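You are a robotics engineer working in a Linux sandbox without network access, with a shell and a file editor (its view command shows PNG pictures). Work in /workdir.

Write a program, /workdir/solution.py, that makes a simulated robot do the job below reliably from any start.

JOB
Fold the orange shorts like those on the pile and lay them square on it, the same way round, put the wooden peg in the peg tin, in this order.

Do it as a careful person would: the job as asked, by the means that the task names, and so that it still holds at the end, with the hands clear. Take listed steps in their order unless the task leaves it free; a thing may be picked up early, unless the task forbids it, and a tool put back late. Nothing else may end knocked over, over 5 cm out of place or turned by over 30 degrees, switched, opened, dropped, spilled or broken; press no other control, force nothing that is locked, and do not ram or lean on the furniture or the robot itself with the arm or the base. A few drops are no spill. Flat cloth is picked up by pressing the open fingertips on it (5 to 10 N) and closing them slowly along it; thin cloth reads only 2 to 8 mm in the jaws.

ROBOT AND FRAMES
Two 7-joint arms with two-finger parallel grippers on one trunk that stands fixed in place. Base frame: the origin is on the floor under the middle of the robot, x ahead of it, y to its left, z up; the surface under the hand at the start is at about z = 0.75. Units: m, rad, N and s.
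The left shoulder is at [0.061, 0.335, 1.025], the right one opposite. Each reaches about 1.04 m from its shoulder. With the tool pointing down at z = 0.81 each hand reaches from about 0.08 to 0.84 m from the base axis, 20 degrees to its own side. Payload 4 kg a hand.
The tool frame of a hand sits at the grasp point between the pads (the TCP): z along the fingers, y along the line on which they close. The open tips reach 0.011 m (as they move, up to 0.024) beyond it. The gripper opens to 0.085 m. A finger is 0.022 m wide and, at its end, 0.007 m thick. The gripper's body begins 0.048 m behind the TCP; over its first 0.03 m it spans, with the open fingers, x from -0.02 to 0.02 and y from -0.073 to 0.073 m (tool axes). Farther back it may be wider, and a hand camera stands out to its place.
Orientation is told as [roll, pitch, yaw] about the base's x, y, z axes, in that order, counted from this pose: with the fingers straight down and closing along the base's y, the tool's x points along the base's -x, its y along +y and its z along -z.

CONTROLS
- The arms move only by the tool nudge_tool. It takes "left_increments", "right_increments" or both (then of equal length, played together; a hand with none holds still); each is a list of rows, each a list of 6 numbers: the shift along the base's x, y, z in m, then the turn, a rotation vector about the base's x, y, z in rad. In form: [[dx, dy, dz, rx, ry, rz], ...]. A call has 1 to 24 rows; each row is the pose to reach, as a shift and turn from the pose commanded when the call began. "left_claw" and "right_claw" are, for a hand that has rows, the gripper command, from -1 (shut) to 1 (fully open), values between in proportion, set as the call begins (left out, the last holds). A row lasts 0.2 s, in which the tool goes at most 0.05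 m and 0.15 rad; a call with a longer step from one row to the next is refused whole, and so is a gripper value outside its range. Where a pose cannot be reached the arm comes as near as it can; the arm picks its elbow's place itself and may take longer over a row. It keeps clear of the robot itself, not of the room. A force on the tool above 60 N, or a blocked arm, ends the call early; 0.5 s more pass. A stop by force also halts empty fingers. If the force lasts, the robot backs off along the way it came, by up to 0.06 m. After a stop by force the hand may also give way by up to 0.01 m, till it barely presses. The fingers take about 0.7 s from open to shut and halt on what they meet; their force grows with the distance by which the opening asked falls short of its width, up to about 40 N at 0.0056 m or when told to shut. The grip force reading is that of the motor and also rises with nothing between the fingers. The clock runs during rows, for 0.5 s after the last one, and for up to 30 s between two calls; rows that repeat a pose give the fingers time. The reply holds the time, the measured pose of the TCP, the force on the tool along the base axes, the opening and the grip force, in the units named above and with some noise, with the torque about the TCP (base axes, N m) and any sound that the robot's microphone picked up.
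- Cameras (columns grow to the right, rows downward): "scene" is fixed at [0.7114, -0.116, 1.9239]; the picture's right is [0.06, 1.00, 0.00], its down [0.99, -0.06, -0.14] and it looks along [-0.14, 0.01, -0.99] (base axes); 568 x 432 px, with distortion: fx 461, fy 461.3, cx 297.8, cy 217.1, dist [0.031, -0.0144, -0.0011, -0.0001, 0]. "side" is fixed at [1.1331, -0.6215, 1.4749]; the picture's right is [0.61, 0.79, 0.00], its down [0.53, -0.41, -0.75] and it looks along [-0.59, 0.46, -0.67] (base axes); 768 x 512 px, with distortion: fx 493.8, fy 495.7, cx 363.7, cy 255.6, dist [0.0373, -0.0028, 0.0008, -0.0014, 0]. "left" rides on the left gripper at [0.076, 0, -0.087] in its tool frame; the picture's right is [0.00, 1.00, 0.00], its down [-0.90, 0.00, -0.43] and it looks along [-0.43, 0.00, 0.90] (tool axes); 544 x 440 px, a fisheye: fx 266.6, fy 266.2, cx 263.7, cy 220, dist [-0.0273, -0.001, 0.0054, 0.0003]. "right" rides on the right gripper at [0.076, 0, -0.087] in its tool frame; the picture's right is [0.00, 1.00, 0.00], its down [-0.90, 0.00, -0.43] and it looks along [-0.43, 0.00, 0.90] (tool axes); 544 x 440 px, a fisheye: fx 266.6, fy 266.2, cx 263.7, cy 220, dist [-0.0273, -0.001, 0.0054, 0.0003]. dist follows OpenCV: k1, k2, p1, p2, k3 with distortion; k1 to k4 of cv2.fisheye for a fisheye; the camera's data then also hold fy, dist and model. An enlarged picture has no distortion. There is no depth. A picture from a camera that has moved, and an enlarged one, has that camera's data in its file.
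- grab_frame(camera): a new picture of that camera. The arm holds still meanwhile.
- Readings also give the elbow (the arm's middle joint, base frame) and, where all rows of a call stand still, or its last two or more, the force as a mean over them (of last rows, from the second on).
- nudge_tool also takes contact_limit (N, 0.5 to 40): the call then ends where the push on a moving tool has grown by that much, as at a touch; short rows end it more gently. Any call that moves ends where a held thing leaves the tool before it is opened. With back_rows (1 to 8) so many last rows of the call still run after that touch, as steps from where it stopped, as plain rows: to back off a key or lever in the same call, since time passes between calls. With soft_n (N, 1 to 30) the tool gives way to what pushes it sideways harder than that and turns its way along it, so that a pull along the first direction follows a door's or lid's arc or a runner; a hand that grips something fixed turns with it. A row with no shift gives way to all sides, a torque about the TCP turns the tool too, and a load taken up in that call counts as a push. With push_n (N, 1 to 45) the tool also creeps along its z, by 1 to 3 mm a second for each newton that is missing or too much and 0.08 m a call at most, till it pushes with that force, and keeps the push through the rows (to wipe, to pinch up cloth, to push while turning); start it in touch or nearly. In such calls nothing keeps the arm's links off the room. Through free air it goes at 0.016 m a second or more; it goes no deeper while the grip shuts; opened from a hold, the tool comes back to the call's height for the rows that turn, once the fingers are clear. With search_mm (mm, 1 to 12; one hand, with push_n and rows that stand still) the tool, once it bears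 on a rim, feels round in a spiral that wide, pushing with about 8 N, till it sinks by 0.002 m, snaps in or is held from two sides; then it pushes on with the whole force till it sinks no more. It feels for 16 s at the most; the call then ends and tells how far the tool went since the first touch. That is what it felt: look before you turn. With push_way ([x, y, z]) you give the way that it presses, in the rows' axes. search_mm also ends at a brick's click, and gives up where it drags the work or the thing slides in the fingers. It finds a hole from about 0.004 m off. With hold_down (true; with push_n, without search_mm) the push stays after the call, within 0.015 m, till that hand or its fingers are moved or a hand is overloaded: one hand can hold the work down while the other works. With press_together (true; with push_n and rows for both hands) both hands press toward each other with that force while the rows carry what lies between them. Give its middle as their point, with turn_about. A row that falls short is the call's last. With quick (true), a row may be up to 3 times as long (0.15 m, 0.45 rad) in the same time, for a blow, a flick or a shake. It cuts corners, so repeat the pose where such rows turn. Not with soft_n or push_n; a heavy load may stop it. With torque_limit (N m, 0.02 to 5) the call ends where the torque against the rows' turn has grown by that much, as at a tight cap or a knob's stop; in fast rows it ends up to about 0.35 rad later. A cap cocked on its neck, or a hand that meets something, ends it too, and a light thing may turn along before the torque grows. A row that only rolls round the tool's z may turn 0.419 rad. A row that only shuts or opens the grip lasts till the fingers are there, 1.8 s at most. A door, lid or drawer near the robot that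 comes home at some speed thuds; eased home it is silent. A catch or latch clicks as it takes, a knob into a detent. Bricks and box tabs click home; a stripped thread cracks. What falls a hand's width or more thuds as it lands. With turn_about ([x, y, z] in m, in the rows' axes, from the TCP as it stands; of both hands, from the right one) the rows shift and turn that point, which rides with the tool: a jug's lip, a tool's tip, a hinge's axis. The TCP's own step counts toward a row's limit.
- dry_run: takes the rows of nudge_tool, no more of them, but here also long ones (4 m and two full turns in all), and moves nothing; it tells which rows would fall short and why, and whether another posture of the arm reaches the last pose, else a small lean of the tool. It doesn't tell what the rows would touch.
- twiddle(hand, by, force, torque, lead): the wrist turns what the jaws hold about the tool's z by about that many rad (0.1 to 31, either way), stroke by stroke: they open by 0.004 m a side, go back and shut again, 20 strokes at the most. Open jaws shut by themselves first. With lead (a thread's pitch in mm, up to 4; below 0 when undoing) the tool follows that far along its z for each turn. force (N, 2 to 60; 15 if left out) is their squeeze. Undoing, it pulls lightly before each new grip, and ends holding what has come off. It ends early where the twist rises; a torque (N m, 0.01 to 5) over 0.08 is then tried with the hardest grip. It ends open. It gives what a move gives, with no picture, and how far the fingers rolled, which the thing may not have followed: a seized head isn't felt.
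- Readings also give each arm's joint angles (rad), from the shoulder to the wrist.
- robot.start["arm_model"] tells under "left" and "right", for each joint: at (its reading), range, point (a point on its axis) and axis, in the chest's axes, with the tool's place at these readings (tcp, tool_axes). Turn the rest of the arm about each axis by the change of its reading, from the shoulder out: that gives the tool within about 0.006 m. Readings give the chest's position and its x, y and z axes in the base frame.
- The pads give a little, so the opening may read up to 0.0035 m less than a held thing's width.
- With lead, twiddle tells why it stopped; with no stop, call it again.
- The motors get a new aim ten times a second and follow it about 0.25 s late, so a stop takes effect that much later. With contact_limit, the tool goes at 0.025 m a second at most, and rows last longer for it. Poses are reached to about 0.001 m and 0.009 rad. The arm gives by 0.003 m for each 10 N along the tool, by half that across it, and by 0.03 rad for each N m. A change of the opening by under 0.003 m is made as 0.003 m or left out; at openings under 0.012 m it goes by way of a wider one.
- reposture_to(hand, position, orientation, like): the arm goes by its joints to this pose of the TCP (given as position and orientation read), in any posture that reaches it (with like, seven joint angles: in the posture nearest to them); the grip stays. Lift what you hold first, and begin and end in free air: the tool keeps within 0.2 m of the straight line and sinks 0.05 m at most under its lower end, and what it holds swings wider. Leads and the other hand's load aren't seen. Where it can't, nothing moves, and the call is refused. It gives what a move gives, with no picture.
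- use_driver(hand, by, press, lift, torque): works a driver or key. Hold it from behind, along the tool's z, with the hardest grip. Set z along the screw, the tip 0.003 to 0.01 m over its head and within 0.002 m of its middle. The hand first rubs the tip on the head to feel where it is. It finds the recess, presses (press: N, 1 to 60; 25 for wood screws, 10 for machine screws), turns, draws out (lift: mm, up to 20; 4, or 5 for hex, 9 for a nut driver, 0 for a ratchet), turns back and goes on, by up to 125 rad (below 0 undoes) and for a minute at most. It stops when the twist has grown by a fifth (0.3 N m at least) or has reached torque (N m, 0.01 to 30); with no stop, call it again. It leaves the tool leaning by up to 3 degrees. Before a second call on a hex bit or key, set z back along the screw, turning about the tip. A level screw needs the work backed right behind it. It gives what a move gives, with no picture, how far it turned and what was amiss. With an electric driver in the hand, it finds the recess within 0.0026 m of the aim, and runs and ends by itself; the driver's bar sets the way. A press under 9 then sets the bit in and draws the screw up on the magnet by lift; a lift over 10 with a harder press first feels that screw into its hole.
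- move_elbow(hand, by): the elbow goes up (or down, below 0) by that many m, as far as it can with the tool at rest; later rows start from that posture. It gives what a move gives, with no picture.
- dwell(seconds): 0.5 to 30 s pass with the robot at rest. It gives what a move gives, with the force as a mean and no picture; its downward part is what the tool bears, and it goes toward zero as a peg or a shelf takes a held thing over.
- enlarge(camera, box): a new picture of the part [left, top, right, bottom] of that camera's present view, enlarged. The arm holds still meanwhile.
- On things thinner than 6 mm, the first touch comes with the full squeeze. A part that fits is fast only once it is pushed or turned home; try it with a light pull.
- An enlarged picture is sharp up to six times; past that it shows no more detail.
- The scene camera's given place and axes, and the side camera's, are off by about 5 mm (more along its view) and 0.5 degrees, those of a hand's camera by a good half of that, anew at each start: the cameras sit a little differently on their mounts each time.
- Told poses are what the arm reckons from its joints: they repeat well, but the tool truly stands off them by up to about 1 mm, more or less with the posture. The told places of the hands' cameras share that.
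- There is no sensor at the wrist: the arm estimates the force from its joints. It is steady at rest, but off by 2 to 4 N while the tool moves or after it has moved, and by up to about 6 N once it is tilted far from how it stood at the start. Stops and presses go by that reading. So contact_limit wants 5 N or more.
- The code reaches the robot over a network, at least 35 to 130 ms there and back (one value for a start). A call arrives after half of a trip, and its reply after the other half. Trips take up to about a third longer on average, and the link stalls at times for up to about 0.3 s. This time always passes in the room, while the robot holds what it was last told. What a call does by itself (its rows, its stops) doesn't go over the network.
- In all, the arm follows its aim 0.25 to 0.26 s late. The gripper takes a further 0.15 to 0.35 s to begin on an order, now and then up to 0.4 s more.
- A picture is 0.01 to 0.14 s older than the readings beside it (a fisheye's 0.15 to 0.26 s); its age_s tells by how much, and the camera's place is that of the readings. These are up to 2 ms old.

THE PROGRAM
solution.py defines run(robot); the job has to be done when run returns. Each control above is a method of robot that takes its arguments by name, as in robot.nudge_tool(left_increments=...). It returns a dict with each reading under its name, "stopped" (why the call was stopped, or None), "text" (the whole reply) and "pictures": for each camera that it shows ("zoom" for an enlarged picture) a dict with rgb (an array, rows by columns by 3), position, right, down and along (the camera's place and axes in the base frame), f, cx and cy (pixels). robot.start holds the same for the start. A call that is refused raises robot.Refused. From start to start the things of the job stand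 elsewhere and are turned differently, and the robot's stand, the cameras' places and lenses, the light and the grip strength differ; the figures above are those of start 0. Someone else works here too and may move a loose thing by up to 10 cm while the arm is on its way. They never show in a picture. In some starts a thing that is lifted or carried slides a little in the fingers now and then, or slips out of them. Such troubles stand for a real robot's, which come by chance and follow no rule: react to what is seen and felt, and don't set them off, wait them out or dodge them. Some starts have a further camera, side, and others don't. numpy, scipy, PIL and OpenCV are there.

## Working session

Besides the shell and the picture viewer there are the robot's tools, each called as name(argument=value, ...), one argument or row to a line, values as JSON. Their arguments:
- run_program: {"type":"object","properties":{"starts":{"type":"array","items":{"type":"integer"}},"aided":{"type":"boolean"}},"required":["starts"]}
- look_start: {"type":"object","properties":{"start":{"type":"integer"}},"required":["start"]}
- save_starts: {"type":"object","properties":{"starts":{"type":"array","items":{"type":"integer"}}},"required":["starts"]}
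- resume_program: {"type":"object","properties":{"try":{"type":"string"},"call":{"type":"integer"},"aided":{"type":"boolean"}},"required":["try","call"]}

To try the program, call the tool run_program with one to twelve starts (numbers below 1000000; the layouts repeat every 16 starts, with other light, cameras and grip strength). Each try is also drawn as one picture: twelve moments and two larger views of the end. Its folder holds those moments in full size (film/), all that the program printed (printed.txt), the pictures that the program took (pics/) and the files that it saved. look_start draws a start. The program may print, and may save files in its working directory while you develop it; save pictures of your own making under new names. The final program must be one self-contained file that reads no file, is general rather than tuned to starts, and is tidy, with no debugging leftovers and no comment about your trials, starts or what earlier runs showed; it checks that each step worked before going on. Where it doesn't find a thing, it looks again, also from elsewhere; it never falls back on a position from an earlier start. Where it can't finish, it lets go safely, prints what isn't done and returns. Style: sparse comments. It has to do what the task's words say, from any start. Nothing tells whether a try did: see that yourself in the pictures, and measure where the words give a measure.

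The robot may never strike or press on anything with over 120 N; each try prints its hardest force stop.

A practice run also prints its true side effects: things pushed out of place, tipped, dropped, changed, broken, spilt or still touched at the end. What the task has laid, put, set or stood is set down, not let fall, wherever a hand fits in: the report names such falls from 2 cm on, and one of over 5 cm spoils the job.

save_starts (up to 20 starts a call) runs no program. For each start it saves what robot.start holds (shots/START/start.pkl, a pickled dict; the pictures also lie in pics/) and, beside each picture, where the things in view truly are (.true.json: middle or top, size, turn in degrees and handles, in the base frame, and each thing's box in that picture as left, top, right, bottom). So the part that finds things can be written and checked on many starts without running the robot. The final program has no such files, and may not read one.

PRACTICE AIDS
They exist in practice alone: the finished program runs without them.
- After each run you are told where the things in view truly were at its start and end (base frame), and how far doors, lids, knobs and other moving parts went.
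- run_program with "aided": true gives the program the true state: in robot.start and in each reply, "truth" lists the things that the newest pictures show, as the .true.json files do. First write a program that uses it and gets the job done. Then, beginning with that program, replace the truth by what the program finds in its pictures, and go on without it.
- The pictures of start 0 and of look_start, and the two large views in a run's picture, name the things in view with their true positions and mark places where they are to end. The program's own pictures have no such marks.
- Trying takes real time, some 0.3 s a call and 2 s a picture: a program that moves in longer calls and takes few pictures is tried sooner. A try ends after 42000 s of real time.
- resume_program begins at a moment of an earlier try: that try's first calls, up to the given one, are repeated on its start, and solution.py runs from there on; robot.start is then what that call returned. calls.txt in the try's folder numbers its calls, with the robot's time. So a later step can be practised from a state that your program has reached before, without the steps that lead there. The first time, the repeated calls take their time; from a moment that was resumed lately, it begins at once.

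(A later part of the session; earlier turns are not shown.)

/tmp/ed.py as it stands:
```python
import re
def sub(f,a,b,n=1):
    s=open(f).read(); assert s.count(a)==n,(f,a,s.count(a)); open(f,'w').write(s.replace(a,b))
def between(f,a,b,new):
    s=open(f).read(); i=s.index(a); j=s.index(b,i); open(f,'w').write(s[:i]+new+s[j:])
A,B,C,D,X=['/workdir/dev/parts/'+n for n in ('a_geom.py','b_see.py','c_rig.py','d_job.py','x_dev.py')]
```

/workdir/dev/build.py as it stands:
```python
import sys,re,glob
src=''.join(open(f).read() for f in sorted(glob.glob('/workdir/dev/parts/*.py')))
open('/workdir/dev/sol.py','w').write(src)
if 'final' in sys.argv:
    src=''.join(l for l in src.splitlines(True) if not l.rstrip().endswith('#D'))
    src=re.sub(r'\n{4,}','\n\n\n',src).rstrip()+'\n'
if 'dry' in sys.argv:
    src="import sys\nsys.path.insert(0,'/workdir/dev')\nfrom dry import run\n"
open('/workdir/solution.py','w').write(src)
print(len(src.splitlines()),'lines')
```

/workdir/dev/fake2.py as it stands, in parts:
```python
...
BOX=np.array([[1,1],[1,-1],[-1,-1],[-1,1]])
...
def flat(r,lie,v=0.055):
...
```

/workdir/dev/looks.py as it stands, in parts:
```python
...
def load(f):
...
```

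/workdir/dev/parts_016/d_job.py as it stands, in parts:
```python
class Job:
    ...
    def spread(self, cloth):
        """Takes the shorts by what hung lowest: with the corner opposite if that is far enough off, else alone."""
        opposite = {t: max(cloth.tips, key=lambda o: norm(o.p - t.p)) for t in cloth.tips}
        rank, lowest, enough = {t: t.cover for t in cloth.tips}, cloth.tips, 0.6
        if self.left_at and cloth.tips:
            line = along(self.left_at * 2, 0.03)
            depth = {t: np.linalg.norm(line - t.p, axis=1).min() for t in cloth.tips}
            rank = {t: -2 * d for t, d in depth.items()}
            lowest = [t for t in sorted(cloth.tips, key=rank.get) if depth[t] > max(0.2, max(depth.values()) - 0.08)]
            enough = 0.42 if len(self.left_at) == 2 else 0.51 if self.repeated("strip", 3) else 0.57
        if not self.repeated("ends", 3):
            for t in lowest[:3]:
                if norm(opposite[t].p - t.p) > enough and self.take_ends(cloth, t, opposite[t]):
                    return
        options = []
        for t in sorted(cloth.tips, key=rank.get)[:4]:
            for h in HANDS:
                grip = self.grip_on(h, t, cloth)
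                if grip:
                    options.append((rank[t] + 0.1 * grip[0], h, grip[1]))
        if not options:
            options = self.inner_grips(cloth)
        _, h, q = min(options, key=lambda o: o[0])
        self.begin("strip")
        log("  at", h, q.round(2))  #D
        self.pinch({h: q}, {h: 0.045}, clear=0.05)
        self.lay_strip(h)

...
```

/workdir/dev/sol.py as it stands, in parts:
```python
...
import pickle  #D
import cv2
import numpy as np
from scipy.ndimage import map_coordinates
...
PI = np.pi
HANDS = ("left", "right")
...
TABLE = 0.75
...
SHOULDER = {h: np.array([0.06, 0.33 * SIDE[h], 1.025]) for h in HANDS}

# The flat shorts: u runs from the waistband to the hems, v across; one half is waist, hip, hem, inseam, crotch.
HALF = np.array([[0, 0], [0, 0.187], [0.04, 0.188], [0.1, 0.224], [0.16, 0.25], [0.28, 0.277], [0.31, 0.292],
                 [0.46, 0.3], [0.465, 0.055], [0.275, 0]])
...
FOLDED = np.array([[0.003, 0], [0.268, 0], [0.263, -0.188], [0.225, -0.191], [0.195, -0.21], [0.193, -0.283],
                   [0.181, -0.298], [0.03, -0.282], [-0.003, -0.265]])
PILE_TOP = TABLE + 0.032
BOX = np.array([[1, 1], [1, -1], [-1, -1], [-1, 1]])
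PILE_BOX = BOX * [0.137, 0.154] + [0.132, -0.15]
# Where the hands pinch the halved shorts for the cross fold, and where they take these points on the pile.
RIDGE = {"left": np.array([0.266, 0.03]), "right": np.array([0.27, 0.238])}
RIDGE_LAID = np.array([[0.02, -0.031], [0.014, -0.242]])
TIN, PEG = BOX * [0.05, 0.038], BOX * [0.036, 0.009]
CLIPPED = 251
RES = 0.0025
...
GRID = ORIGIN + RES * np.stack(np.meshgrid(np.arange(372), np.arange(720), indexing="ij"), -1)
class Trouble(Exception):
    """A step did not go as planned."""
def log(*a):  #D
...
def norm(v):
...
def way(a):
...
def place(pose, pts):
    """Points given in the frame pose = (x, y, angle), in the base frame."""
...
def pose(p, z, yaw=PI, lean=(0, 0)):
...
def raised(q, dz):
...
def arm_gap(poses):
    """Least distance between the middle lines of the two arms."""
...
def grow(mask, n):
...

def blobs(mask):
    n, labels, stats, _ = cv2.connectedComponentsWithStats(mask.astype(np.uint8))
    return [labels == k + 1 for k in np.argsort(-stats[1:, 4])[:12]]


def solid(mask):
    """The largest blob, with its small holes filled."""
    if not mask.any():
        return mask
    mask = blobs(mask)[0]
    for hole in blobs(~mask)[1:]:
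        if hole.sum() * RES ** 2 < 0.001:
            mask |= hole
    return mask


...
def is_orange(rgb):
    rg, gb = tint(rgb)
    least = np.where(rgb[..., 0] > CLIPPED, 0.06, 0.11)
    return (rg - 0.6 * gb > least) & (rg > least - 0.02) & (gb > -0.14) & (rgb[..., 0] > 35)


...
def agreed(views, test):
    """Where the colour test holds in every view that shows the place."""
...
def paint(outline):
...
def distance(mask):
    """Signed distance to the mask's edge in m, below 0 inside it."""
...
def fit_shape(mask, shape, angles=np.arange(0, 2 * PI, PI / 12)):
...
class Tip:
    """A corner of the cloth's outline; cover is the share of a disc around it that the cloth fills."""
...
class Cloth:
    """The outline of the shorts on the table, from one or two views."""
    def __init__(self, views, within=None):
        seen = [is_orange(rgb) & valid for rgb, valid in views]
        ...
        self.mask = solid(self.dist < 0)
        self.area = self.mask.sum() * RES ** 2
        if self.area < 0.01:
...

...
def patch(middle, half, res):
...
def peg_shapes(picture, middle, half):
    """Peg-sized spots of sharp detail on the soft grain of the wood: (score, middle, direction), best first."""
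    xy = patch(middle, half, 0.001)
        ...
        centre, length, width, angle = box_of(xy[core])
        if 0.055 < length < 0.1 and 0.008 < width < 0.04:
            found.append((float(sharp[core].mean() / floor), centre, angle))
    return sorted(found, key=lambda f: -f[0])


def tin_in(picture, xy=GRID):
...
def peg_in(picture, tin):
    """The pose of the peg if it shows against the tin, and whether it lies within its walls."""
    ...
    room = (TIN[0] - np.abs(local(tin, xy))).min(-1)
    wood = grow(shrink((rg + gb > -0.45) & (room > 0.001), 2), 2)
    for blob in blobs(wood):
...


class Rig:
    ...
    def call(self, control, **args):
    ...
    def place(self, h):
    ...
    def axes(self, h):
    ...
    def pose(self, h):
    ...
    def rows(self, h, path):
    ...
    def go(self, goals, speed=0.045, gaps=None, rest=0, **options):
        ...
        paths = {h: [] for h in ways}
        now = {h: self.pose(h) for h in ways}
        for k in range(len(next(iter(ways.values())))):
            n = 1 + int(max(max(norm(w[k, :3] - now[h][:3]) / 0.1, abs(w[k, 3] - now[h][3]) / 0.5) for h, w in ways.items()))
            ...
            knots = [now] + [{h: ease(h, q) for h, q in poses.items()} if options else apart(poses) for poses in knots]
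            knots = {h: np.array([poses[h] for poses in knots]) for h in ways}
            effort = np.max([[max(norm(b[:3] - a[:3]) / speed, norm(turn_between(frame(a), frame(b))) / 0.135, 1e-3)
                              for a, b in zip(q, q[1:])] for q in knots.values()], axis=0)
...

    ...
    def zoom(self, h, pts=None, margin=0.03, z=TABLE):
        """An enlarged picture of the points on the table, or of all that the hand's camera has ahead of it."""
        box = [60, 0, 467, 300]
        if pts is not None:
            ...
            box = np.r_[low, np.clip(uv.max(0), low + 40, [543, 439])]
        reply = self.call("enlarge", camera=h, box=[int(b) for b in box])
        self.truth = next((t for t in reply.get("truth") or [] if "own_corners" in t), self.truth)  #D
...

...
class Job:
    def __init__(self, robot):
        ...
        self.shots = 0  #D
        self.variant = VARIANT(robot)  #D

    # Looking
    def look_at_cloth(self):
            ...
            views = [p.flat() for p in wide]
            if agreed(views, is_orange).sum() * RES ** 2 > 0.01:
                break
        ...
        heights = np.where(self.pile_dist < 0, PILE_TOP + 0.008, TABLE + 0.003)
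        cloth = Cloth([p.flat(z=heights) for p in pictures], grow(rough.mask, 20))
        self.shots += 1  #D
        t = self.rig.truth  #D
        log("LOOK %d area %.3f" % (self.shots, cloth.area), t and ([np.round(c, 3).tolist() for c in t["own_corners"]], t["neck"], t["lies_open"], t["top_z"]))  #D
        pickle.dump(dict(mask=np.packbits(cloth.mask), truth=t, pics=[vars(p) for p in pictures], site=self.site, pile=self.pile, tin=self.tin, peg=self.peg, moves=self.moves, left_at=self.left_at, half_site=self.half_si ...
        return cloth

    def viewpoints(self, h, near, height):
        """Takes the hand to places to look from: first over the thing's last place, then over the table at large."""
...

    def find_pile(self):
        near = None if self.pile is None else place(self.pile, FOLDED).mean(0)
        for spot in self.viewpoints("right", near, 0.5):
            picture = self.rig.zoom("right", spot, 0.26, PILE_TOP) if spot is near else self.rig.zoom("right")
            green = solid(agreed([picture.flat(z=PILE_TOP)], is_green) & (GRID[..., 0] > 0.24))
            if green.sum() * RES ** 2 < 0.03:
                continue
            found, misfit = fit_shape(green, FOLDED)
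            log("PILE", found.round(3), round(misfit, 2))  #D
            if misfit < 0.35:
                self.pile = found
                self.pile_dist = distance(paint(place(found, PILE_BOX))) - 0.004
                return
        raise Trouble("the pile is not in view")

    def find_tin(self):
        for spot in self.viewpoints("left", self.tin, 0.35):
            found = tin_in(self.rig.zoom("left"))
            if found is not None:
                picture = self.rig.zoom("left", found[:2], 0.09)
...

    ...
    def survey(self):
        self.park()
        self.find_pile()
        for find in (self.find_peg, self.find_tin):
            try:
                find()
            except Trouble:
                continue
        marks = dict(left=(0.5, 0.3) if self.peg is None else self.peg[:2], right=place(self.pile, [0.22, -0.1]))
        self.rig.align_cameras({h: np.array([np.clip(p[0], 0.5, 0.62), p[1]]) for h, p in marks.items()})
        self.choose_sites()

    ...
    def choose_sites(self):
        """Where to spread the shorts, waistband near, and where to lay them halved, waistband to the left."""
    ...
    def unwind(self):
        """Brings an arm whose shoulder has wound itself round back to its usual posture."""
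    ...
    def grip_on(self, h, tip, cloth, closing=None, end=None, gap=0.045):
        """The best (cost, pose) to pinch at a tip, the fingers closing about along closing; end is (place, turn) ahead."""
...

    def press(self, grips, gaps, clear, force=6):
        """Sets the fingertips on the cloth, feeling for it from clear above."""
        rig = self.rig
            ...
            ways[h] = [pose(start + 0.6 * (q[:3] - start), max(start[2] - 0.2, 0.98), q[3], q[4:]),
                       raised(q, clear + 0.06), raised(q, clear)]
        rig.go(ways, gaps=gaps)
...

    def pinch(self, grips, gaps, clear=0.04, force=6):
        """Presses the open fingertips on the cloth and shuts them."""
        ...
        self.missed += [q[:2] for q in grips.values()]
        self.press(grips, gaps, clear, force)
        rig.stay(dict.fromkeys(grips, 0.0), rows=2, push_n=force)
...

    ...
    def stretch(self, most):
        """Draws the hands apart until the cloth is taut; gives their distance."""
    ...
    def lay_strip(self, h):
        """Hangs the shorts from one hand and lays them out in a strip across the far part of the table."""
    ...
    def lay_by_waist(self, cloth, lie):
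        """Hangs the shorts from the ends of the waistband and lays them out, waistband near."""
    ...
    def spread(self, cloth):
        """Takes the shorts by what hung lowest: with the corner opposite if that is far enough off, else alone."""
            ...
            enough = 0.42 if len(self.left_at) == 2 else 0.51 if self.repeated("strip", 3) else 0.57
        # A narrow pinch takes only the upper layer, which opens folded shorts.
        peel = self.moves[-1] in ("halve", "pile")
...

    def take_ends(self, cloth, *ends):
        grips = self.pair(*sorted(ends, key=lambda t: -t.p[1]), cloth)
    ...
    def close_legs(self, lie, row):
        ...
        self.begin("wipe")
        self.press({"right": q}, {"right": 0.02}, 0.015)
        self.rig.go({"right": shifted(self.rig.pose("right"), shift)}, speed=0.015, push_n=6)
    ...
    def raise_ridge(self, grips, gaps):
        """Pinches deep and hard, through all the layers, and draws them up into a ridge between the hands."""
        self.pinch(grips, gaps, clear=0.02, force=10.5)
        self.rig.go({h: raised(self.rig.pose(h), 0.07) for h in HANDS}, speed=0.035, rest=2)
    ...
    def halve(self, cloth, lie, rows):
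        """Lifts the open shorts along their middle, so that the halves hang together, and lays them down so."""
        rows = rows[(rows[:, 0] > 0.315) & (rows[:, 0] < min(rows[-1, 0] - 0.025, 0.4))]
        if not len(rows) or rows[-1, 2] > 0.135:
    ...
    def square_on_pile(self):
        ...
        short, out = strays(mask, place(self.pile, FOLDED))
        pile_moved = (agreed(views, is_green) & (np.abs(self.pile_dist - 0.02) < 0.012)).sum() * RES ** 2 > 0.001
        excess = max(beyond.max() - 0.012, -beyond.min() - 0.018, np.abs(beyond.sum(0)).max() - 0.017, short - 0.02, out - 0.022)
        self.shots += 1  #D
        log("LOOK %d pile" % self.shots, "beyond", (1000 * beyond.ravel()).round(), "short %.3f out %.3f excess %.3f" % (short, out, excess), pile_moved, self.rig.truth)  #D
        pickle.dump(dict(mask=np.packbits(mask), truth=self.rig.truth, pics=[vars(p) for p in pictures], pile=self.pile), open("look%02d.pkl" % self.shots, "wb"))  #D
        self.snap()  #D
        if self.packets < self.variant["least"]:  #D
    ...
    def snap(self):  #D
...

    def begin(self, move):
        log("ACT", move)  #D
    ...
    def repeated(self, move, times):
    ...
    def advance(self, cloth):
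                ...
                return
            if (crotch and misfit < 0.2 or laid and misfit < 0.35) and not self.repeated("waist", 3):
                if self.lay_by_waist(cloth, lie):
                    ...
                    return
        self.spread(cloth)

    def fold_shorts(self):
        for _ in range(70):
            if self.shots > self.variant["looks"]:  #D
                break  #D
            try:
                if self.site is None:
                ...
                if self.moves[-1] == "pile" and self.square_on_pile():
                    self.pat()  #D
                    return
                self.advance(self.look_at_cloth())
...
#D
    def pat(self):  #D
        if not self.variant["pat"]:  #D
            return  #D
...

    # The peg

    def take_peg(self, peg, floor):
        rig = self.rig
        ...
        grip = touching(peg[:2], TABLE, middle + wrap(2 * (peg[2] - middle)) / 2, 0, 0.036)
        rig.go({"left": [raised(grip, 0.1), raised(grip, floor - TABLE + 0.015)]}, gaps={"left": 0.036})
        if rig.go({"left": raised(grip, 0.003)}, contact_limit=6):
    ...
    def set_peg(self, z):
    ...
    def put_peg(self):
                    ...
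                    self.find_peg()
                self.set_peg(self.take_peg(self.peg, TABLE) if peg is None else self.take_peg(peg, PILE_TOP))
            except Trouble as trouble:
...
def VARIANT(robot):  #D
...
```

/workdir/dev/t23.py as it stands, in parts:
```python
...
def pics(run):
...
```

View /tmp/s.png

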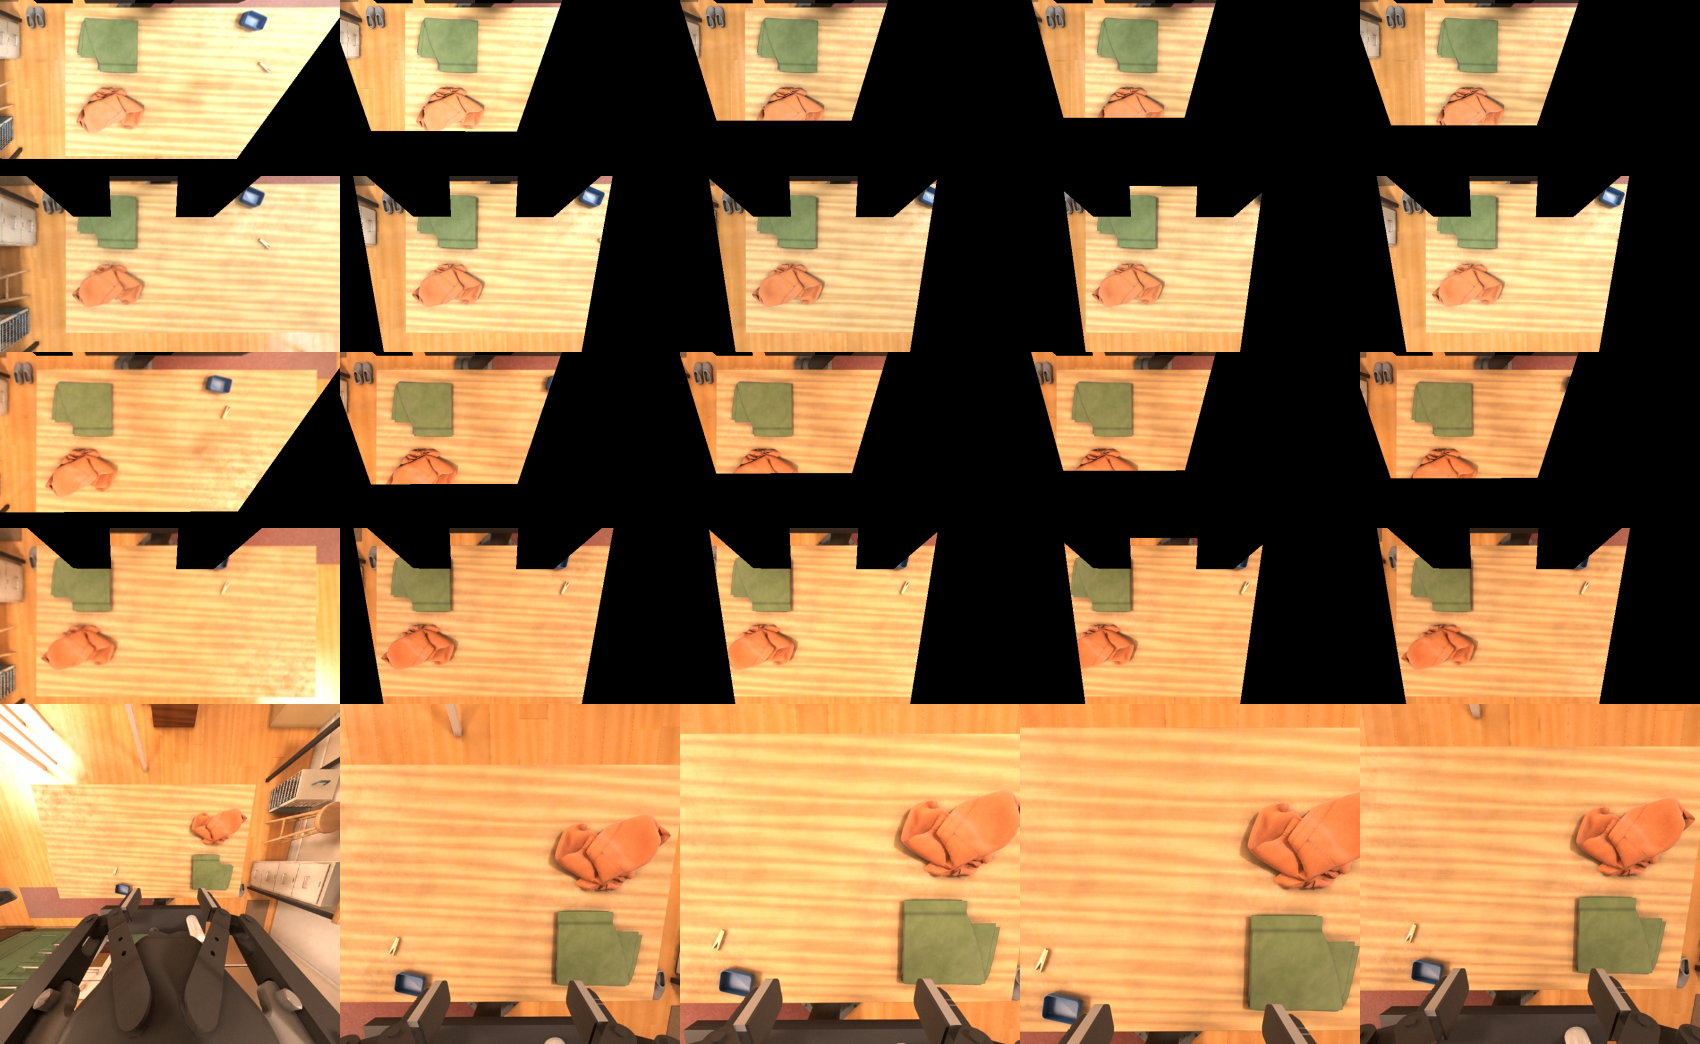

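```bash
cd /workdir && python3 - <<'EOF'
import sys,os; sys.path.insert(0,'/tmp')
from ed import *
sub(A,"import cv2\n","from contextlib import suppress\n\nimport cv2\n")
sub(A,"PILE_BOX = BOX * [0.137, 0.154] + [0.132, -0.15]","PILE_BOX = BOX * [0.138, 0.156] + [0.132, -0.151]")
sub(A,'RIDGE = {"left": np.array([0.266, 0.03]), "right": np.array([0.27, 0.238])}','RIDGE = {"left": np.array([0.264, 0.03]), "right": np.array([0.268, 0.238])}')
sub(B,"    least = np.where(rgb[..., 0] > CLIPPED, 0.06, 0.11)\n","    least = np.where(rgb[..., 0] > CLIPPED, 0.045, 0.11)\n")
sub(B,"""        if 0.055 < length < 0.1 and 0.008 < width < 0.04:
            found.append((float(sharp[core].mean() / floor), centre, angle))
    return sorted(found, key=lambda f: -f[0])
""","""        score = float(sharp[core].mean() / floor)
        if score > 13 and 0.055 < length < 0.1 and 0.008 < width < 0.04:
            found.append((score, centre, angle))
    return found
""")
sub(B,"(score, middle, direction), best first.","(score, middle, direction).")
sub(B,"(rg + gb > -0.45)","(rg + gb > -0.52)")
between(C,"        box = [60, 0, 467, 300]","        reply = self.call(\"enlarge\"",'''        lens = self.robot.start["pictures"][h]
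        rays = np.array([[-0.675, -0.75], [0.675, 0.225]])
        if pts is not None:
            pts = np.atleast_2d(pts)[:, :2]
            pts = np.vstack([pts + margin * way(a) for a in np.arange(8) * PI / 4])
            v = ((np.c_[pts, np.full(len(pts), z)] - self.place(h)) @ self.axes(h) - CAMERA) @ CAMERA_AXES.T
            off = np.linalg.norm(v[:, :2], axis=1, keepdims=True) + 1e-9
            angle = np.arctan2(off, v[:, 2:])
            rays = v[:, :2] / off * angle * (1 - 0.027 * angle ** 2)
        uv, size = lens["f"] * rays + [lens["cx"], lens["cy"]], np.array(np.shape(lens["rgb"])[1::-1])
        low = np.clip(uv.min(0), 0, size - 44)
        box = np.r_[low, np.clip(uv.max(0), low + 40, size - 1)]
''')
sub(A,"\n# The flat shorts:","""CAMERA = np.array([0.076, 0, -0.087])
CAMERA_AXES = np.array([[0, 1, 0], [-0.9, 0, -0.43], [-0.43, 0, 0.9]])

# The flat shorts:""")
sub(C,"""        now = {h: self.pose(h) for h in ways}
""","""        start = {h: self.pose(h) for h in HANDS}
        now = {h: start[h] for h in ways}
""")
sub(C,"""            knots = {h: np.array([poses[h] for poses in knots]) for h in ways}
""","""            if min(arm_gap({**start, **poses}) for poses in knots[1:]) < min(0.1, arm_gap(start) - 0.01):
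                raise Trouble("the arms would meet")
            log("  gap %.3f" % min(arm_gap({**start, **poses}) for poses in knots[1:])) if min(arm_gap({**start, **poses}) for poses in knots[1:]) < 0.16 else None  #D
            knots = {h: np.array([poses[h] for poses in knots]) for h in ways}
""")
sub(D,"        self.variant = VARIANT(robot)  #D\n","")
sub(D,"""        cloth = Cloth([p.flat(z=heights) for p in pictures], grow(rough.mask, 20))
""","""        cloth = Cloth([p.flat(z=heights) for p in pictures], grow(rough.mask, 20))
        if self.pile_moved([p.flat(z=PILE_TOP) for p in wide], 0.02):
            log("PILE MOVED")  #D
            with suppress(Trouble):
                self.find_pile()
                self.choose_sites()
""")
between(D,"    def find_pile(self):","    def find_tin",'''    def find_pile(self):
        self.unwind()
        for _ in self.viewpoints("right", None if self.pile is None else place(self.pile, FOLDED).mean(0), 0.5):
            green = solid(agreed([self.rig.zoom("right").flat(z=PILE_TOP)], is_green) & (GRID[..., 0] > 0.22))
            if not 0.03 < area_of(green) < 0.1:
                continue
            found, misfit = fit_shape(green, FOLDED)
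            log("PILE", found.round(3), round(misfit, 2))  #D
            if misfit < 0.3:
                self.pile = found
                self.pile_dist = distance(paint(place(found, PILE_BOX))) - 0.004
                return
        raise Trouble("the pile is not in view")

    def pile_moved(self, views, margin):
        """Whether green shows beyond the margin around the place where the pile was found."""
        return area_of(agreed(views, is_green) & (self.pile_dist > margin) & (self.pile_dist < margin + 0.025)) > 0.001

''')
sub(B,"def blobs(mask):","def area_of(mask):\n    return mask.sum() * RES ** 2\n\n\ndef blobs(mask):")
sub(B,"if hole.sum() * RES ** 2 < 0.001:","if area_of(hole) < 0.001:")
sub(B,"self.area = self.mask.sum() * RES ** 2","self.area = area_of(self.mask)")
sub(D,"if agreed(views, is_orange).sum() * RES ** 2 > 0.01:","if area_of(agreed(views, is_orange)) > 0.01:")
sub(D,"""            try:
                find()
            except Trouble:
                continue
""","""            with suppress(Trouble):
                find()
""")
sub(D,'''    def press(self, grips, gaps, clear, force=6):
        """Sets the fingertips on the cloth, feeling for it from clear above."""''','''    def press(self, grips, gaps, force=6):
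        """Sets the fingertips on the cloth, feeling for it over the last stretch."""''')
sub(D,"raised(q, clear + 0.06), raised(q, clear)]","raised(q, 0.1), raised(q, 0.045)]")
sub(D,"def pinch(self, grips, gaps, clear=0.04, force=6):","def pinch(self, grips, gaps, force=6):")
sub(D,"self.press(grips, gaps, clear, force)","self.press(grips, gaps, force)")
between(D,"        # A narrow pinch takes only","    def take_ends",'''        if self.moves[-1] == "pile" or not self.repeated("ends", 3):
            for t in lowest[:3]:
                if norm(opposite[t].p - t.p) > enough and self.take_ends(cloth, t, opposite[t]):
                    return
        grips = [(rank[t], h, self.grip_on(h, t, cloth)) for t in sorted(cloth.tips, key=rank.get)[:4] for h in HANDS]
        options = [(order + 0.1 * grip[0], h, grip[1]) for order, h, grip in grips if grip]
        _, h, q = min(options or self.inner_grips(cloth), key=lambda o: o[0])
        self.begin("strip")
        log("  at", h, q.round(2))  #D
        self.pinch({h: q}, {h: 0.045})
        self.lay_strip(h)

    def inner_grips(self, cloth):
        spots = GRID[cloth.dist < -0.03][::150]
        grips = [(h, self.grip_on(h, Tip(p, way(0), 1), cloth)) for h in HANDS
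                 for p in sorted(spots, key=lambda p: norm(p - SHOULDER[h][:2]))[:4]]
        options = [(grip[0], h, grip[1]) for h, grip in grips if grip]
        if not options:
            raise Trouble("the shorts are out of reach")
        return options

''')
sub(D,'if self.moves[-1] == "pile" or not self.repeated("ends", 3):','if not self.repeated("ends", 3):')
sub(D,'self.press({"right": q}, {"right": 0.02}, 0.015)','self.press({"right": q}, {"right": 0.02})')
sub(D,"self.pinch(grips, gaps, clear=0.02, force=10.5)","self.pinch(grips, gaps, force=10)")
sub(D,"min(rows[-1, 0] - 0.025, 0.4))]","min(rows[-1, 0] - 0.025, 0.412))]")
sub(D,"        self.find_pile()\n        self.unwind()\n","        self.find_pile()\n")
sub(D,"        pile_moved = (agreed(views, is_green) & (np.abs(self.pile_dist - 0.02) < 0.012)).sum() * RES ** 2 > 0.001\n","")
sub(D,"beyond.max() - 0.012, -beyond.min() - 0.018,","beyond.max() - 0.011, -beyond.min() - 0.02,")
sub(D,"excess), pile_moved, self.rig.truth)","excess), self.pile_moved(views, 0.008), self.rig.truth)")
between(D,"        self.snap()  #D","    def begin(self",'''        return excess < np.interp(self.packets, (1, 2, 4), (0, 0.001, 0.005)) and not self.pile_moved(views, 0.008)

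''')
between(D,"            if (crotch and misfit < 0.2 or","        self.spread(cloth)\n\n    def fold",'''            waistband = misfit < (0.37 if crotch or laid else 0.15)
            if waistband and not self.repeated("waist", 3) and self.lay_by_waist(cloth, lie):
                return
''')
sub(D,"""            if self.shots > self.variant["looks"]:  #D
                break  #D
""","")
sub(D,"                    self.pat()  #D\n","")
between(D,"#D\n    def pat(self)","    # The peg","\n")
sub(D,"def take_peg(self, peg, floor):","def take_peg(self, peg):")
sub(D,"raised(grip, floor - TABLE + 0.015)]","raised(grip, 0.045)]")
sub(D,"self.set_peg(self.take_peg(self.peg, TABLE) if peg is None else self.take_peg(peg, PILE_TOP))","self.set_peg(self.take_peg(self.peg if peg is None else peg))")
os.remove(X)
EOF
python3 dev/build.py; python3 dev/t24.py; cat dev/fake2.py
```

```text
1263 lines
   t_rg n150 low [-0.11 -0.03 -0.03 -0.02] 5000r 5031r 5028r 5046r med 0.00 high [0.01 0.02 0.02 0.14] 3l 5034r 5011r 5020r
   t_gb n150 low [-0.07 -0.04 -0.03 -0.03] 5000r 5031r 5028r 5004r med 0.00 high [0.02 0.02 0.04 0.24] 5025r 7l 5001r 5020r
 falseO n152 low [0. 0. 0. 0.] 0l 1r 11l 10l med 0.00 high [0.91 1.05 1.13 1.72] 4r 5044r 5041r 5011l
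 falseG n152 low [0. 0. 0. 0.] 0l 0r 1l 1r med 0.00 high [0.05 0.11 0.13 0.14] 5047r 5031r 5025r 5000r
 falseB n152 low [0. 0. 0. 0.] 0l 0r 1l 1r med 0.00 high [0. 0. 0. 0.] 8l 8r 9l 9r
      O n119 low [50.62 71.67 75.29 76.35] 5022l 5024l 5043l 5051l med 100.00 high [100. 100. 100. 100.] 5014l 5012r 5012l 5059r
      G n114 low [ 98.05  99.57  99.92 100.  ] 5034r 6l 5044r 5037r med 100.00 high [100. 100. 100. 100.] 13r 5014r 5011r 5011l
  o_val n119 low [0.06 0.1  0.11 0.12] 5022l 5000r 5034r 5014r med 0.24 high [0.29 0.29 0.29 0.29] 5013l 5018l 5009l 5021l
  g_val n114 low [-0.32 -0.32 -0.32 -0.32] 5043r 11r 5021r 5003r med -0.28 high [-0.22 -0.21 -0.19 -0.19] 5031l 5011l 5044r 5020r

   t_rg n140 low [-0.02 -0.01 -0.01 -0.01] 5011.4 5000.15 5000.4 5024.11 med 0.00 high [0.05 0.06 0.08 0.13] 5020.1 5020.3 5020.0 5020.2
   t_gb n140 low [-0.03 -0.03 -0.02 -0.02] 5024.11 5022.3 5024.12 5051.11 med 0.00 high [0.05 0.05 0.07 0.23] 5020.1 5020.0 5043.12 5020.2
 falseO n149 low [0. 0. 0. 0.] 5039.14 5039.6 5039.7 5039.8 med 0.00 high [0.42 0.65 0.76 2.19] 5043.11 5011.3 5043.3 5013.4
 falseG n149 low [0. 0. 0. 0.] 5043.2 5039.10 5039.11 5039.12 med 0.00 high [0. 0. 0. 0.] 5024.2 5024.3 5024.4 5022.5
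 falseB n149 low [0. 0. 0. 0.] 5043.2 5039.10 5039.11 5039.12 med 0.00 high [0. 0. 0. 0.] 5024.3 5022.6 5022.5 5013.1
      O n 83 low [13.81 33.99 52.65 77.41] 5020.2 5020.3 5013.0 5022.3 med 100.00 high [100. 100. 100. 100.] 5044.13 5022.6 5051.13 5044.14
      G n 70 low [100. 100. 100. 100.] 5039.0 5043.8 5024.3 5044.6 med 100.00 high [100. 100. 100. 100.] 5014.0 5013.4 5051.3 5051.13
  o_val n 83 low [-0.02  0.03  0.05  0.06] 5020.2 5020.3 5013.0 5011.0 med 0.24 high [0.28 0.29 0.3  0.32] 5039.9 5039.3 5024.3 5051.3
  g_val n 70 low [-0.34 -0.34 -0.33 -0.33] 5039.8 5039.6 5043.0 5014.1 med -0.31 high [-0.25 -0.24 -0.22 -0.19] 5020.0 5044.0 5013.4 5020.2

import sys,os,pickle,json,glob,time,numpy as np,cv2
from scipy.spatial.transform import Rotation as Rot
sys.path.insert(0,'/workdir/dev')
import sol as S
PILES={1:(0.312,-0.248,0.341),4:(0.40,-0.15,0.0),6:(0.36,-0.399,0.333),7:(0.496,-0.131,-0.158),8:(0.387,-0.239,0.051),9:(0.346,-0.292,0.228)}
def layout(s):
    th={}
    for f in glob.glob(f'/workdir/shots/{s}/pics/*.true.json'):
        for t in json.load(open(f))['things']:
            if t['name']!='folded shorts' or t['centre'][2]>0.77: th[t['name']]=t
    if s in PILES: pile=np.array(PILES[s])
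    else:
        t=th['folded shorts']; a=np.radians(t['yaw']+90); pile=np.r_[np.array(t['centre'][:2])-S.place(np.array([0,0,a]),[0.139,-0.1585]),a]
    return pile,np.r_[(th['peg tin'].get('top') or th['peg tin']['centre'])[:2],np.radians(th['peg tin']['yaw'])],np.r_[th['wooden peg']['centre'][:2],np.radians(th['wooden peg']['yaw'])],th['orange walking shorts']
BOX=np.array([[1,1],[1,-1],[-1,-1],[-1,1]])
class Fake:
    class Refused(Exception): pass
    def __init__(s,i):
        s.start=pickle.load(open(f'/workdir/shots/{i}/start.pkl','rb')); s.st=dict(s.start); s.st['text']=''
        s.pile,s.tin,s.peg,t=layout(i); s.set(np.array(t['centre'][:2])+0.12*np.array([S.way(a)*(1+0.25*(k%2)) for k,a in enumerate(np.arange(8)*np.pi/4)]),[[0,0]]*4); s.tight=[]; s.span=0.6; s.what=''
    def set(s,poly,corners,z=0.752): s.cloth=poly; s.z=z; s.truth=dict(own_corners=[list(c)+[0.75] for c in corners],neck=0,lies_open=0,top_z=0)
    def nudge_tool(s,**k):
        s.st=dict(s.st); s.st['stopped']=None; P={}
        for h in S.HANDS:
            p0=np.array(s.st[h+'_position']); r0=Rot.from_euler('xyz',s.st[h+'_orientation'])
            rows=np.array(k.get(h+'_increments',[[0]*6]),float); assert len(rows)<=24
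            if h+'_increments' in k:
                n=len(rows); assert np.linalg.norm(np.diff(np.r_[[np.zeros(3)],rows[:,:3]],axis=0),axis=1).max()<=0.05
                if 'contact_limit' in k and len(k)==3 and abs(rows[-1,2])<1e-3:
                    d=np.linalg.norm(np.array(s.st0['left'])-s.st0['right']); rows=rows*np.clip((s.span-d)/2/np.linalg.norm(rows[-1,:3]),0,1); s.st['stopped']='force'
            P[h]=[]
            for r in rows:
                s.st[h+'_position']=list(p0+r[:3]); s.st[h+'_orientation']=list((Rot.from_rotvec(r[3:])*r0).as_euler('xyz'))
                g=S.Rig(s); g.last=s.st; P[h].append(g.pose(h))
            rooms=[S.posture(h,q)[0] for q in P[h]]
            if min(rooms)<0.02: s.tight.append((s.what,h,round(min(rooms),2),P[h][np.argmin(rooms)].round(2).tolist()))
            if h+'_claw' in k: s.st[h+'_gripper_width']=max(0.015 if s.what=='take_peg' else 0.004,(k[h+'_claw']+1)*0.0425)
        s.forward({h:P[h] for h in S.HANDS if h+'_increments' in k},k)
        gaps=[S.arm_gap({h:P[h][min(i,len(P[h])-1)] for h in S.HANDS}) for i in range(0,n,2)]
        if min(gaps)<0.15: s.tight.append((s.what,'gap',round(min(gaps),3)))
        s.st0={h:s.st[h+'_position'] for h in S.HANDS}
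        s.st['clock']+=0.5+0.2*n
        return s.st
    def reposture_to(s,hand,position,orientation,like):
        s.st=dict(s.st); s.st[hand+'_position']=position; s.st[hand+'_orientation']=orientation; return s.st
    def forward(s,P,k): pass
    def grab_frame(s,camera): return {}
    def dwell(s,seconds): return s.st
    def enlarge(s,camera,box):
        R=Rot.from_euler('xyz',s.st[camera+'_orientation']).as_matrix()@S.DOWN
        p=np.array(s.st[camera+'_position'])+R@[0.076,0,-0.087]; ax=np.array([[0,1,0],[-0.9028,0,-0.43],[-0.43,0,0.9028]])@R.T
        c=(np.array([[box[i],box[j]] for i in (0,2) for j in (1,3)])-[263.7,220])/266.5; t=np.linalg.norm(c,axis=1,keepdims=True); c=np.clip(c/t*np.tan(np.minimum(t*(1+.027*t*t),1.4)),-2.14,2.14)
        lo,hi=c.min(0),c.max(0); f=544/(hi-lo).max(); cc=272-f*(lo+hi)/2
        im=np.full((544,544,3),(215,175,120),np.uint8)
        for poly,z,col in [(S.place(s.pile,S.FOLDED),0.782,(110,125,80)),(S.place(s.tin,BOX*(0.05,0.038)),0.778,(60,95,150)),(S.place(s.peg,BOX*(0.036,0.008)),0.757,(250,225,160)),(s.cloth,s.z,(205,120,75))]:
            v=(np.c_[poly,np.full(len(poly),z)]-p)@ax.T; cv2.fillPoly(im,[np.round((v[:,:2]/np.maximum(v[:,2:],0.02)*f+cc)*16).astype(np.int32)],col,cv2.LINE_AA,4)
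        im=np.clip(im+np.random.normal(0,1.5,im.shape),0,255).astype(np.uint8)
        return {'pictures':{'zoom':dict(rgb=im,position=p+R@[0.005,-0.003,0],right=ax[0],down=ax[1],along=ax[2],f=f,cx=cc[0],cy=cc[1])},'truth':[s.truth]}
def hook(name,after=None):
    f=getattr(S.Job,name)
    if hasattr(f,'orig'): f=f.orig
    def g(self,*a,**k):
        self.rig.robot.what=name; out=f(self,*a,**k)
        if after: after(self,self.rig.robot,*a)
        return out
    g.orig=f; setattr(S.Job,name,g)
def a_strip(j,r,h):
    e=j.rig.place(h)[:2]; r.n=getattr(r,'n',0)+1; o=e-[0,(0.64 if r.n>1 else 0.45)*S.SIDE[h]]; m=(e+o)/2
    r.set(np.array([e,m+[0.12,0],o,m-[0.12,0]]),[o,m,e,m]); r.span=0.62
def a_out(j,r,g,c):
    L,R=j.rig.place('left')[:2]+[0.04,0],j.rig.place('right')[:2]+[0.04,0]; r.m=getattr(r,'m',0)+1
    if r.m==1:
        T=R+[-0.43,0.14]; P=np.array([L,R,R+[-0.25,0],T,T+[0.08,0.25],T+[0.26,0.2],L+[-0.2,-0.15]])
        if r.mirror: P[:,1]=L[1]+R[1]-P[:,1]
        r.set(P,[L,T,R,(L+R)/2]); r.span=0.66
    else:
        M=(L+R)/2; r.set(np.array([L,M+[-0.185,0],R,M+[-0.3,-0.245],M+[-0.46,-0.187],M+[-0.46,0.187],M+[-0.3,0.245]]),[L,R,M+[-0.46,-0.187],M+[-0.46,0.187]]); r.span=0.33
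def flat(r,lie,v=0.055):
    P=S.WHOLE.copy(); P[7,1]=v; P[9,1]=-v
    c=S.place(lie,P); r.set(c,[c[4],c[8],c[-1],c[0]])
def hooks():
    hook('lay_strip',a_strip); hook('lay_by_ends',a_out); hook('lay_by_waist',lambda j,r,g,c:flat(r,j.site)); hook('close_legs',lambda j,r,*a:flat(r,j.site,0.012)); hook('halve')
    hook('lay_half',lambda j,r,*a:r.set(S.place(j.half_site,S.HALF),[[0,0]]*4)); hook('lay_on_pile',lambda j,r,lie:r.set(S.place(j.pile,S.FOLDED),[[0,0]]*4,0.792)); hook('take_peg'); hook('survey'); hook('look_at_cloth'); hook('spread'); hook('put_peg')
    hook('set_peg',lambda j,r,z:setattr(r,'peg',r.tin))
if __name__=='__main__':
    hooks(); ims=[]
    for i in map(int,sys.argv[1:]):
        d=f'/tmp/fk/start{i}'; os.makedirs(d,exist_ok=True); os.chdir(d); open('log.txt','w')
        r=Fake(i); r.mirror=i%2; pg=r.peg; t=time.time(); keep=[]; J=S.Job; S.Job=lambda robot:keep.append(J(robot)) or keep[0]; S.run(r); S.Job=J; j=keep[0]
        L=open('log.txt').read().split('\n')
        print(i,'clock %.0f cpu %.0f'%(r.st['clock'],time.time()-t),' | '.join(l[:44] if l.startswith(('SITE','TROUBLE')) else l.split()[1] for l in L if l.startswith(('SITE','TROUBLE','ACT'))))
        for x in r.tight: print('    ',x)
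        im=np.full((240,320,3),235,np.uint8); px=lambda P:np.int32((np.array(P)[:,::-1]-[-0.7,0.1])*240)
        for P,c in ((S.place(r.pile,S.FOLDED),(60,140,60)),(S.place(j.site,S.WHOLE),(70,130,230)),(S.place(r.tin,BOX*(0.05,0.038)),(200,80,30)),(S.place(pg,BOX*(0.036,0.009)),(0,0,0))): cv2.fillPoly(im,[px(P)],c)
        cv2.polylines(im,[px(S.place(j.half_site,S.HALF))],True,(0,0,160),2); cv2.putText(im,str(i),(3,14),0,0.5,(0,0,0)); ims.append(im)
    ims+=[ims[0]*0]*(-len(ims)%4); cv2.imwrite('/tmp/sites%s.png'%sys.argv[1],np.vstack([np.hstack(ims[i:i+4]) for i in range(0,len(ims),4)]))
```

```bash
cd /workdir && cat > dev/t26.py <<'EOF'
import sys,glob; sys.path.insert(0,'/workdir/dev')
import numpy as np,sol as S,cv2
from looks import load
R=[]
for f in sorted(glob.glob('/workdir/runs/017_*/look*.pkl')+glob.glob('/workdir/runs/021_*/look*.pkl')):
    d=load(f); pd=S.distance(S.paint(S.place(d['pile'],S.PILE_BOX)))-0.004
    if 'site' in d:
        h=np.where(pd<0,S.PILE_TOP+0.008,S.TABLE+0.003); m=S.Cloth([p.flat(z=h) for p in d['pics']],S.grow(d['mask'],20)).mask
    else:
        m=S.solid(S.agreed([p.flat(z=S.PILE_TOP+0.005) for p in d['pics']],S.is_orange)&(pd<0.06))
    R.append((S.area_of(m&~d['mask'])*1e4,S.area_of(~m&d['mask'])*1e4,f))
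for k in (0,1):
    print(np.mean([r[k] for r in R]),[(round(r[k],1),r[2][14:]) for r in sorted(R,key=lambda r:-r[k])[:6]])
EOF
python3 dev/t26.py; python3 dev/fake2.py 0 1 4 6 7 8 9 13
```

```text
0.41179245283018867 [(np.float64(5.2), '017_start41/look10.pkl'), (np.float64(1.8), '017_start37/look11.pkl'), (np.float64(1.4), '017_start38/look09.pkl'), (np.float64(1.3), '017_start39/look17.pkl'), (np.float64(1.2), '017_start39/look16.pkl'), (np.float64(1.2), '017_start33/look07.pkl')]
0.9599056603773585 [(np.float64(70.7), '017_start32/look11.pkl'), (np.float64(20.6), '017_start40/look21.pkl'), (np.float64(20.3), '017_start32/look13.pkl'), (np.float64(19.8), '017_start32/look12.pkl'), (np.float64(16.8), '017_start35/look09.pkl'), (np.float64(16.2), '017_start35/look10.pkl')]
0 clock 200 cpu 9 SITE [ 0.325 -0.     0.   ] cost 0.00015 | SITE2 [ 0.615  0.26  -2.094] cost 0.00000 | strip | strip | ends | ends | waist | wipe | halve | pile
1 clock 199 cpu 8 SITE [0.31  0.135 0.   ] cost 0.00096 | SITE2 [ 0.585  0.41  -2.094] cost 0.00007 | strip | strip | ends | ends | waist | wipe | halve | pile
4 clock 200 cpu 8 SITE [0.325 0.105 0.087] cost 0.00198 | SITE2 [ 0.675  0.425 -2.356] cost 0.00020 | strip | strip | ends | ends | waist | wipe | halve | pile
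6 clock 202 cpu 9 SITE [ 0.415 -0.075  0.   ] cost 0.00170 | SITE2 [ 0.645  0.245 -2.094] cost 0.00000 | strip | strip | ends | ends | waist | wipe | halve | pile
7 clock 204 cpu 8 SITE [0.37  0.06  0.087] cost 0.00468 | SITE2 [ 0.63   0.44  -2.269] cost 0.00016 | strip | strip | ends | ends | waist | wipe | halve | pile
8 clock 192 cpu 8 SITE [ 0.4    0.105 -0.175] cost 0.00194 | SITE2 [ 0.585  0.365 -2.094] cost 0.00001 | strip | strip | ends | ends | waist | halve | pile
9 clock 202 cpu 9 SITE [0.31 0.06 0.  ] cost 0.00057 | SITE2 [ 0.6    0.35  -2.094] cost 0.00000 | strip | strip | ends | ends | waist | wipe | halve | pile
13 clock 204 cpu 9 SITE [0.31 0.03 0.  ] cost 0.00016 | SITE2 [ 0.6    0.29  -2.094] cost 0.00000 | strip | strip | ends | ends | waist | wipe | halve | pile
```

```bash
cd /workdir && cat > dev/t27.py <<'EOF'
import sys,glob,re; sys.path.insert(0,'/workdir/dev')
import numpy as np,sol as S,cv2,os
from t23 import pics
os.chdir('/tmp')
for run in sorted(glob.glob('/workdir/runs/01[567]_*')+glob.glob('/workdir/runs/021_*')):
    L=open(run+'/log.txt').read().split('\n'); tins=[l for l in L if l.startswith('TIN [')]; ins=[l.split()[-1] for l in L if l.startswith('IN TIN')]
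    P=[p for f,p in pics(run.split('/')[-1])]; out=[]
    T=[p for p in P if p.f[0]>700 and p.p[2]<1.35 and p.p[1]>0]
    for p in T:
        c=p.p+p.r[2]*(S.TABLE-p.p[2])/p.r[2][2]; t=S.tin_in(p,S.patch(c,0.09,0.001))
        if t is not None:
            peg,inside=S.peg_in(p,t); out.append('%s%s'%('-' if peg is None else 'P','in' if inside else ''))
    sc=[]
    for p in P[1:3]:
        c=p.p+p.r[2]*(S.TABLE-p.p[2])/p.r[2][2]; sc+=[round(f[0]) for f in S.peg_shapes(p,c,0.18)]
    print(run[14:],len(tins),ins,out,sc,[l.split('] ')[-1] for l in L if l.startswith('PEG [')])
EOF
python3 dev/t27.py
```

```text
015_start12 3 ['False', 'True'] [] [] ['[26, 28]', '[27]']
015_start13 3 ['False', 'True'] ['-'] [28, 29] ['[27, 28]', '[27, 5]']
015_start14 3 ['False', 'True'] ['-'] [] ['[35, 36]', '[38]']
015_start15 3 ['False', 'True'] ['-'] [] ['[46, 24]', '[51]']
015_start16 3 ['False', 'True'] [] [] ['[31, 32]', '[30]']
015_start17 3 ['False', 'True'] [] [] ['[33, 3, 36, 4]', '[29, 4]']
015_start18 3 ['False', 'True'] ['-'] [] ['[29, 4, 30]', '[28, 4]']
015_start19 3 ['False', 'True'] ['-'] [] ['[35]', '[37]']
015_start20 3 ['False', 'True'] [] [] ['[32, 34]', '[36]']
015_start21 3 ['False', 'True'] [] [] ['[40, 6]', '[40, 6]']
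015_start22 3 ['False', 'True'] [] [] ['[31]', '[34, 5]']
015_start23 3 ['False', 'True'] [] [] ['[4, 24]', '[18]']
016_start12 1 [] [] [] ['[26, 28]']
016_start14 1 [] ['-'] [] ['[36, 33]']
016_start15 1 [] ['-'] [] ['[47, 24]']
016_start16 1 [] [] [] ['[31, 32]']
016_start17 1 [] [] [] ['[33, 4, 35, 4]']
016_start18 1 [] ['-'] [] ['[29, 30]']
016_start20 1 [] [] [] ['[31, 35]']
016_start21 1 [] [] [] ['[40, 6]']
016_start22 1 [] [] [] ['[31]']
016_start24 1 [] [] [] ['[44, 4, 47]']
016_start25 1 [] ['-'] [] ['[29, 32]']
016_start26 1 [] [] [] ['[36, 26]']
017_start27 3 ['False', 'True'] [] [] ['[30]', '[30]']
017_start29 4 ['False', 'False', 'True'] ['-'] [26, 28] ['[24, 4, 25, 4]', '[25]', '[26]']
017_start32 3 ['False', 'True'] [] [] ['[41, 40]', '[46]']
017_start33 9 ['False', 'False', 'False', 'False', 'False', 'False', 'False', 'False'] [] [] ['[49, 52, 7]', '[6]', '[5]', '[5]', '[5]', '[5]', '[5]', '[5]', '[10]']
017_start35 3 ['False', 'True'] ['-'] [] ['[39]', '[44]']
017_start36 3 ['False', 'True'] [] [] ['[35, 32]', '[34]']
017_start37 4 ['False', 'False', 'True'] [] [] ['[36, 8]', '[39]', '[18]']
017_start38 3 ['False', 'True'] [] [] ['[32, 4, 4]', '[30, 4]']
017_start39 3 ['False', 'True'] [] [] ['[32]', '[26]']
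017_start40 3 ['False', 'True'] [] [20] ['[34, 37]', '[36]']
017_start41 3 ['False', 'True'] ['-'] [] ['[20, 21]', '[21]']
017_start42 3 ['False', 'True'] [] [] ['[35]', '[34]']
021_start5000 2 [] [] [22, 22] ['[33, 4, 35]', '[35]']
021_start5011 1 [] ['-'] [] ['[42]']
021_start5013 1 [] [] [] ['[33]']
021_start5014 1 [] [] [] ['[27, 4]']
021_start5020 0 [] [] [] []
021_start5022 2 [] ['-'] [] ['[50, 51, 6]', '[51]']
021_start5024 2 [] [] [] ['[37, 3, 42]', '[42]']
021_start5028 2 [] [] [] ['[29, 4, 44, 4]', '[44, 4]']
021_start5039 2 [] ['-'] [] ['[48]', '[54, 9]']
021_start5043 2 [] ['-'] [] ['[40]', '[43]']
021_start5044 2 [] [] [] ['[27, 4, 37, 4]', '[39, 4]']
021_start5051 2 [] [] [] ['[25]', '[28]']
```

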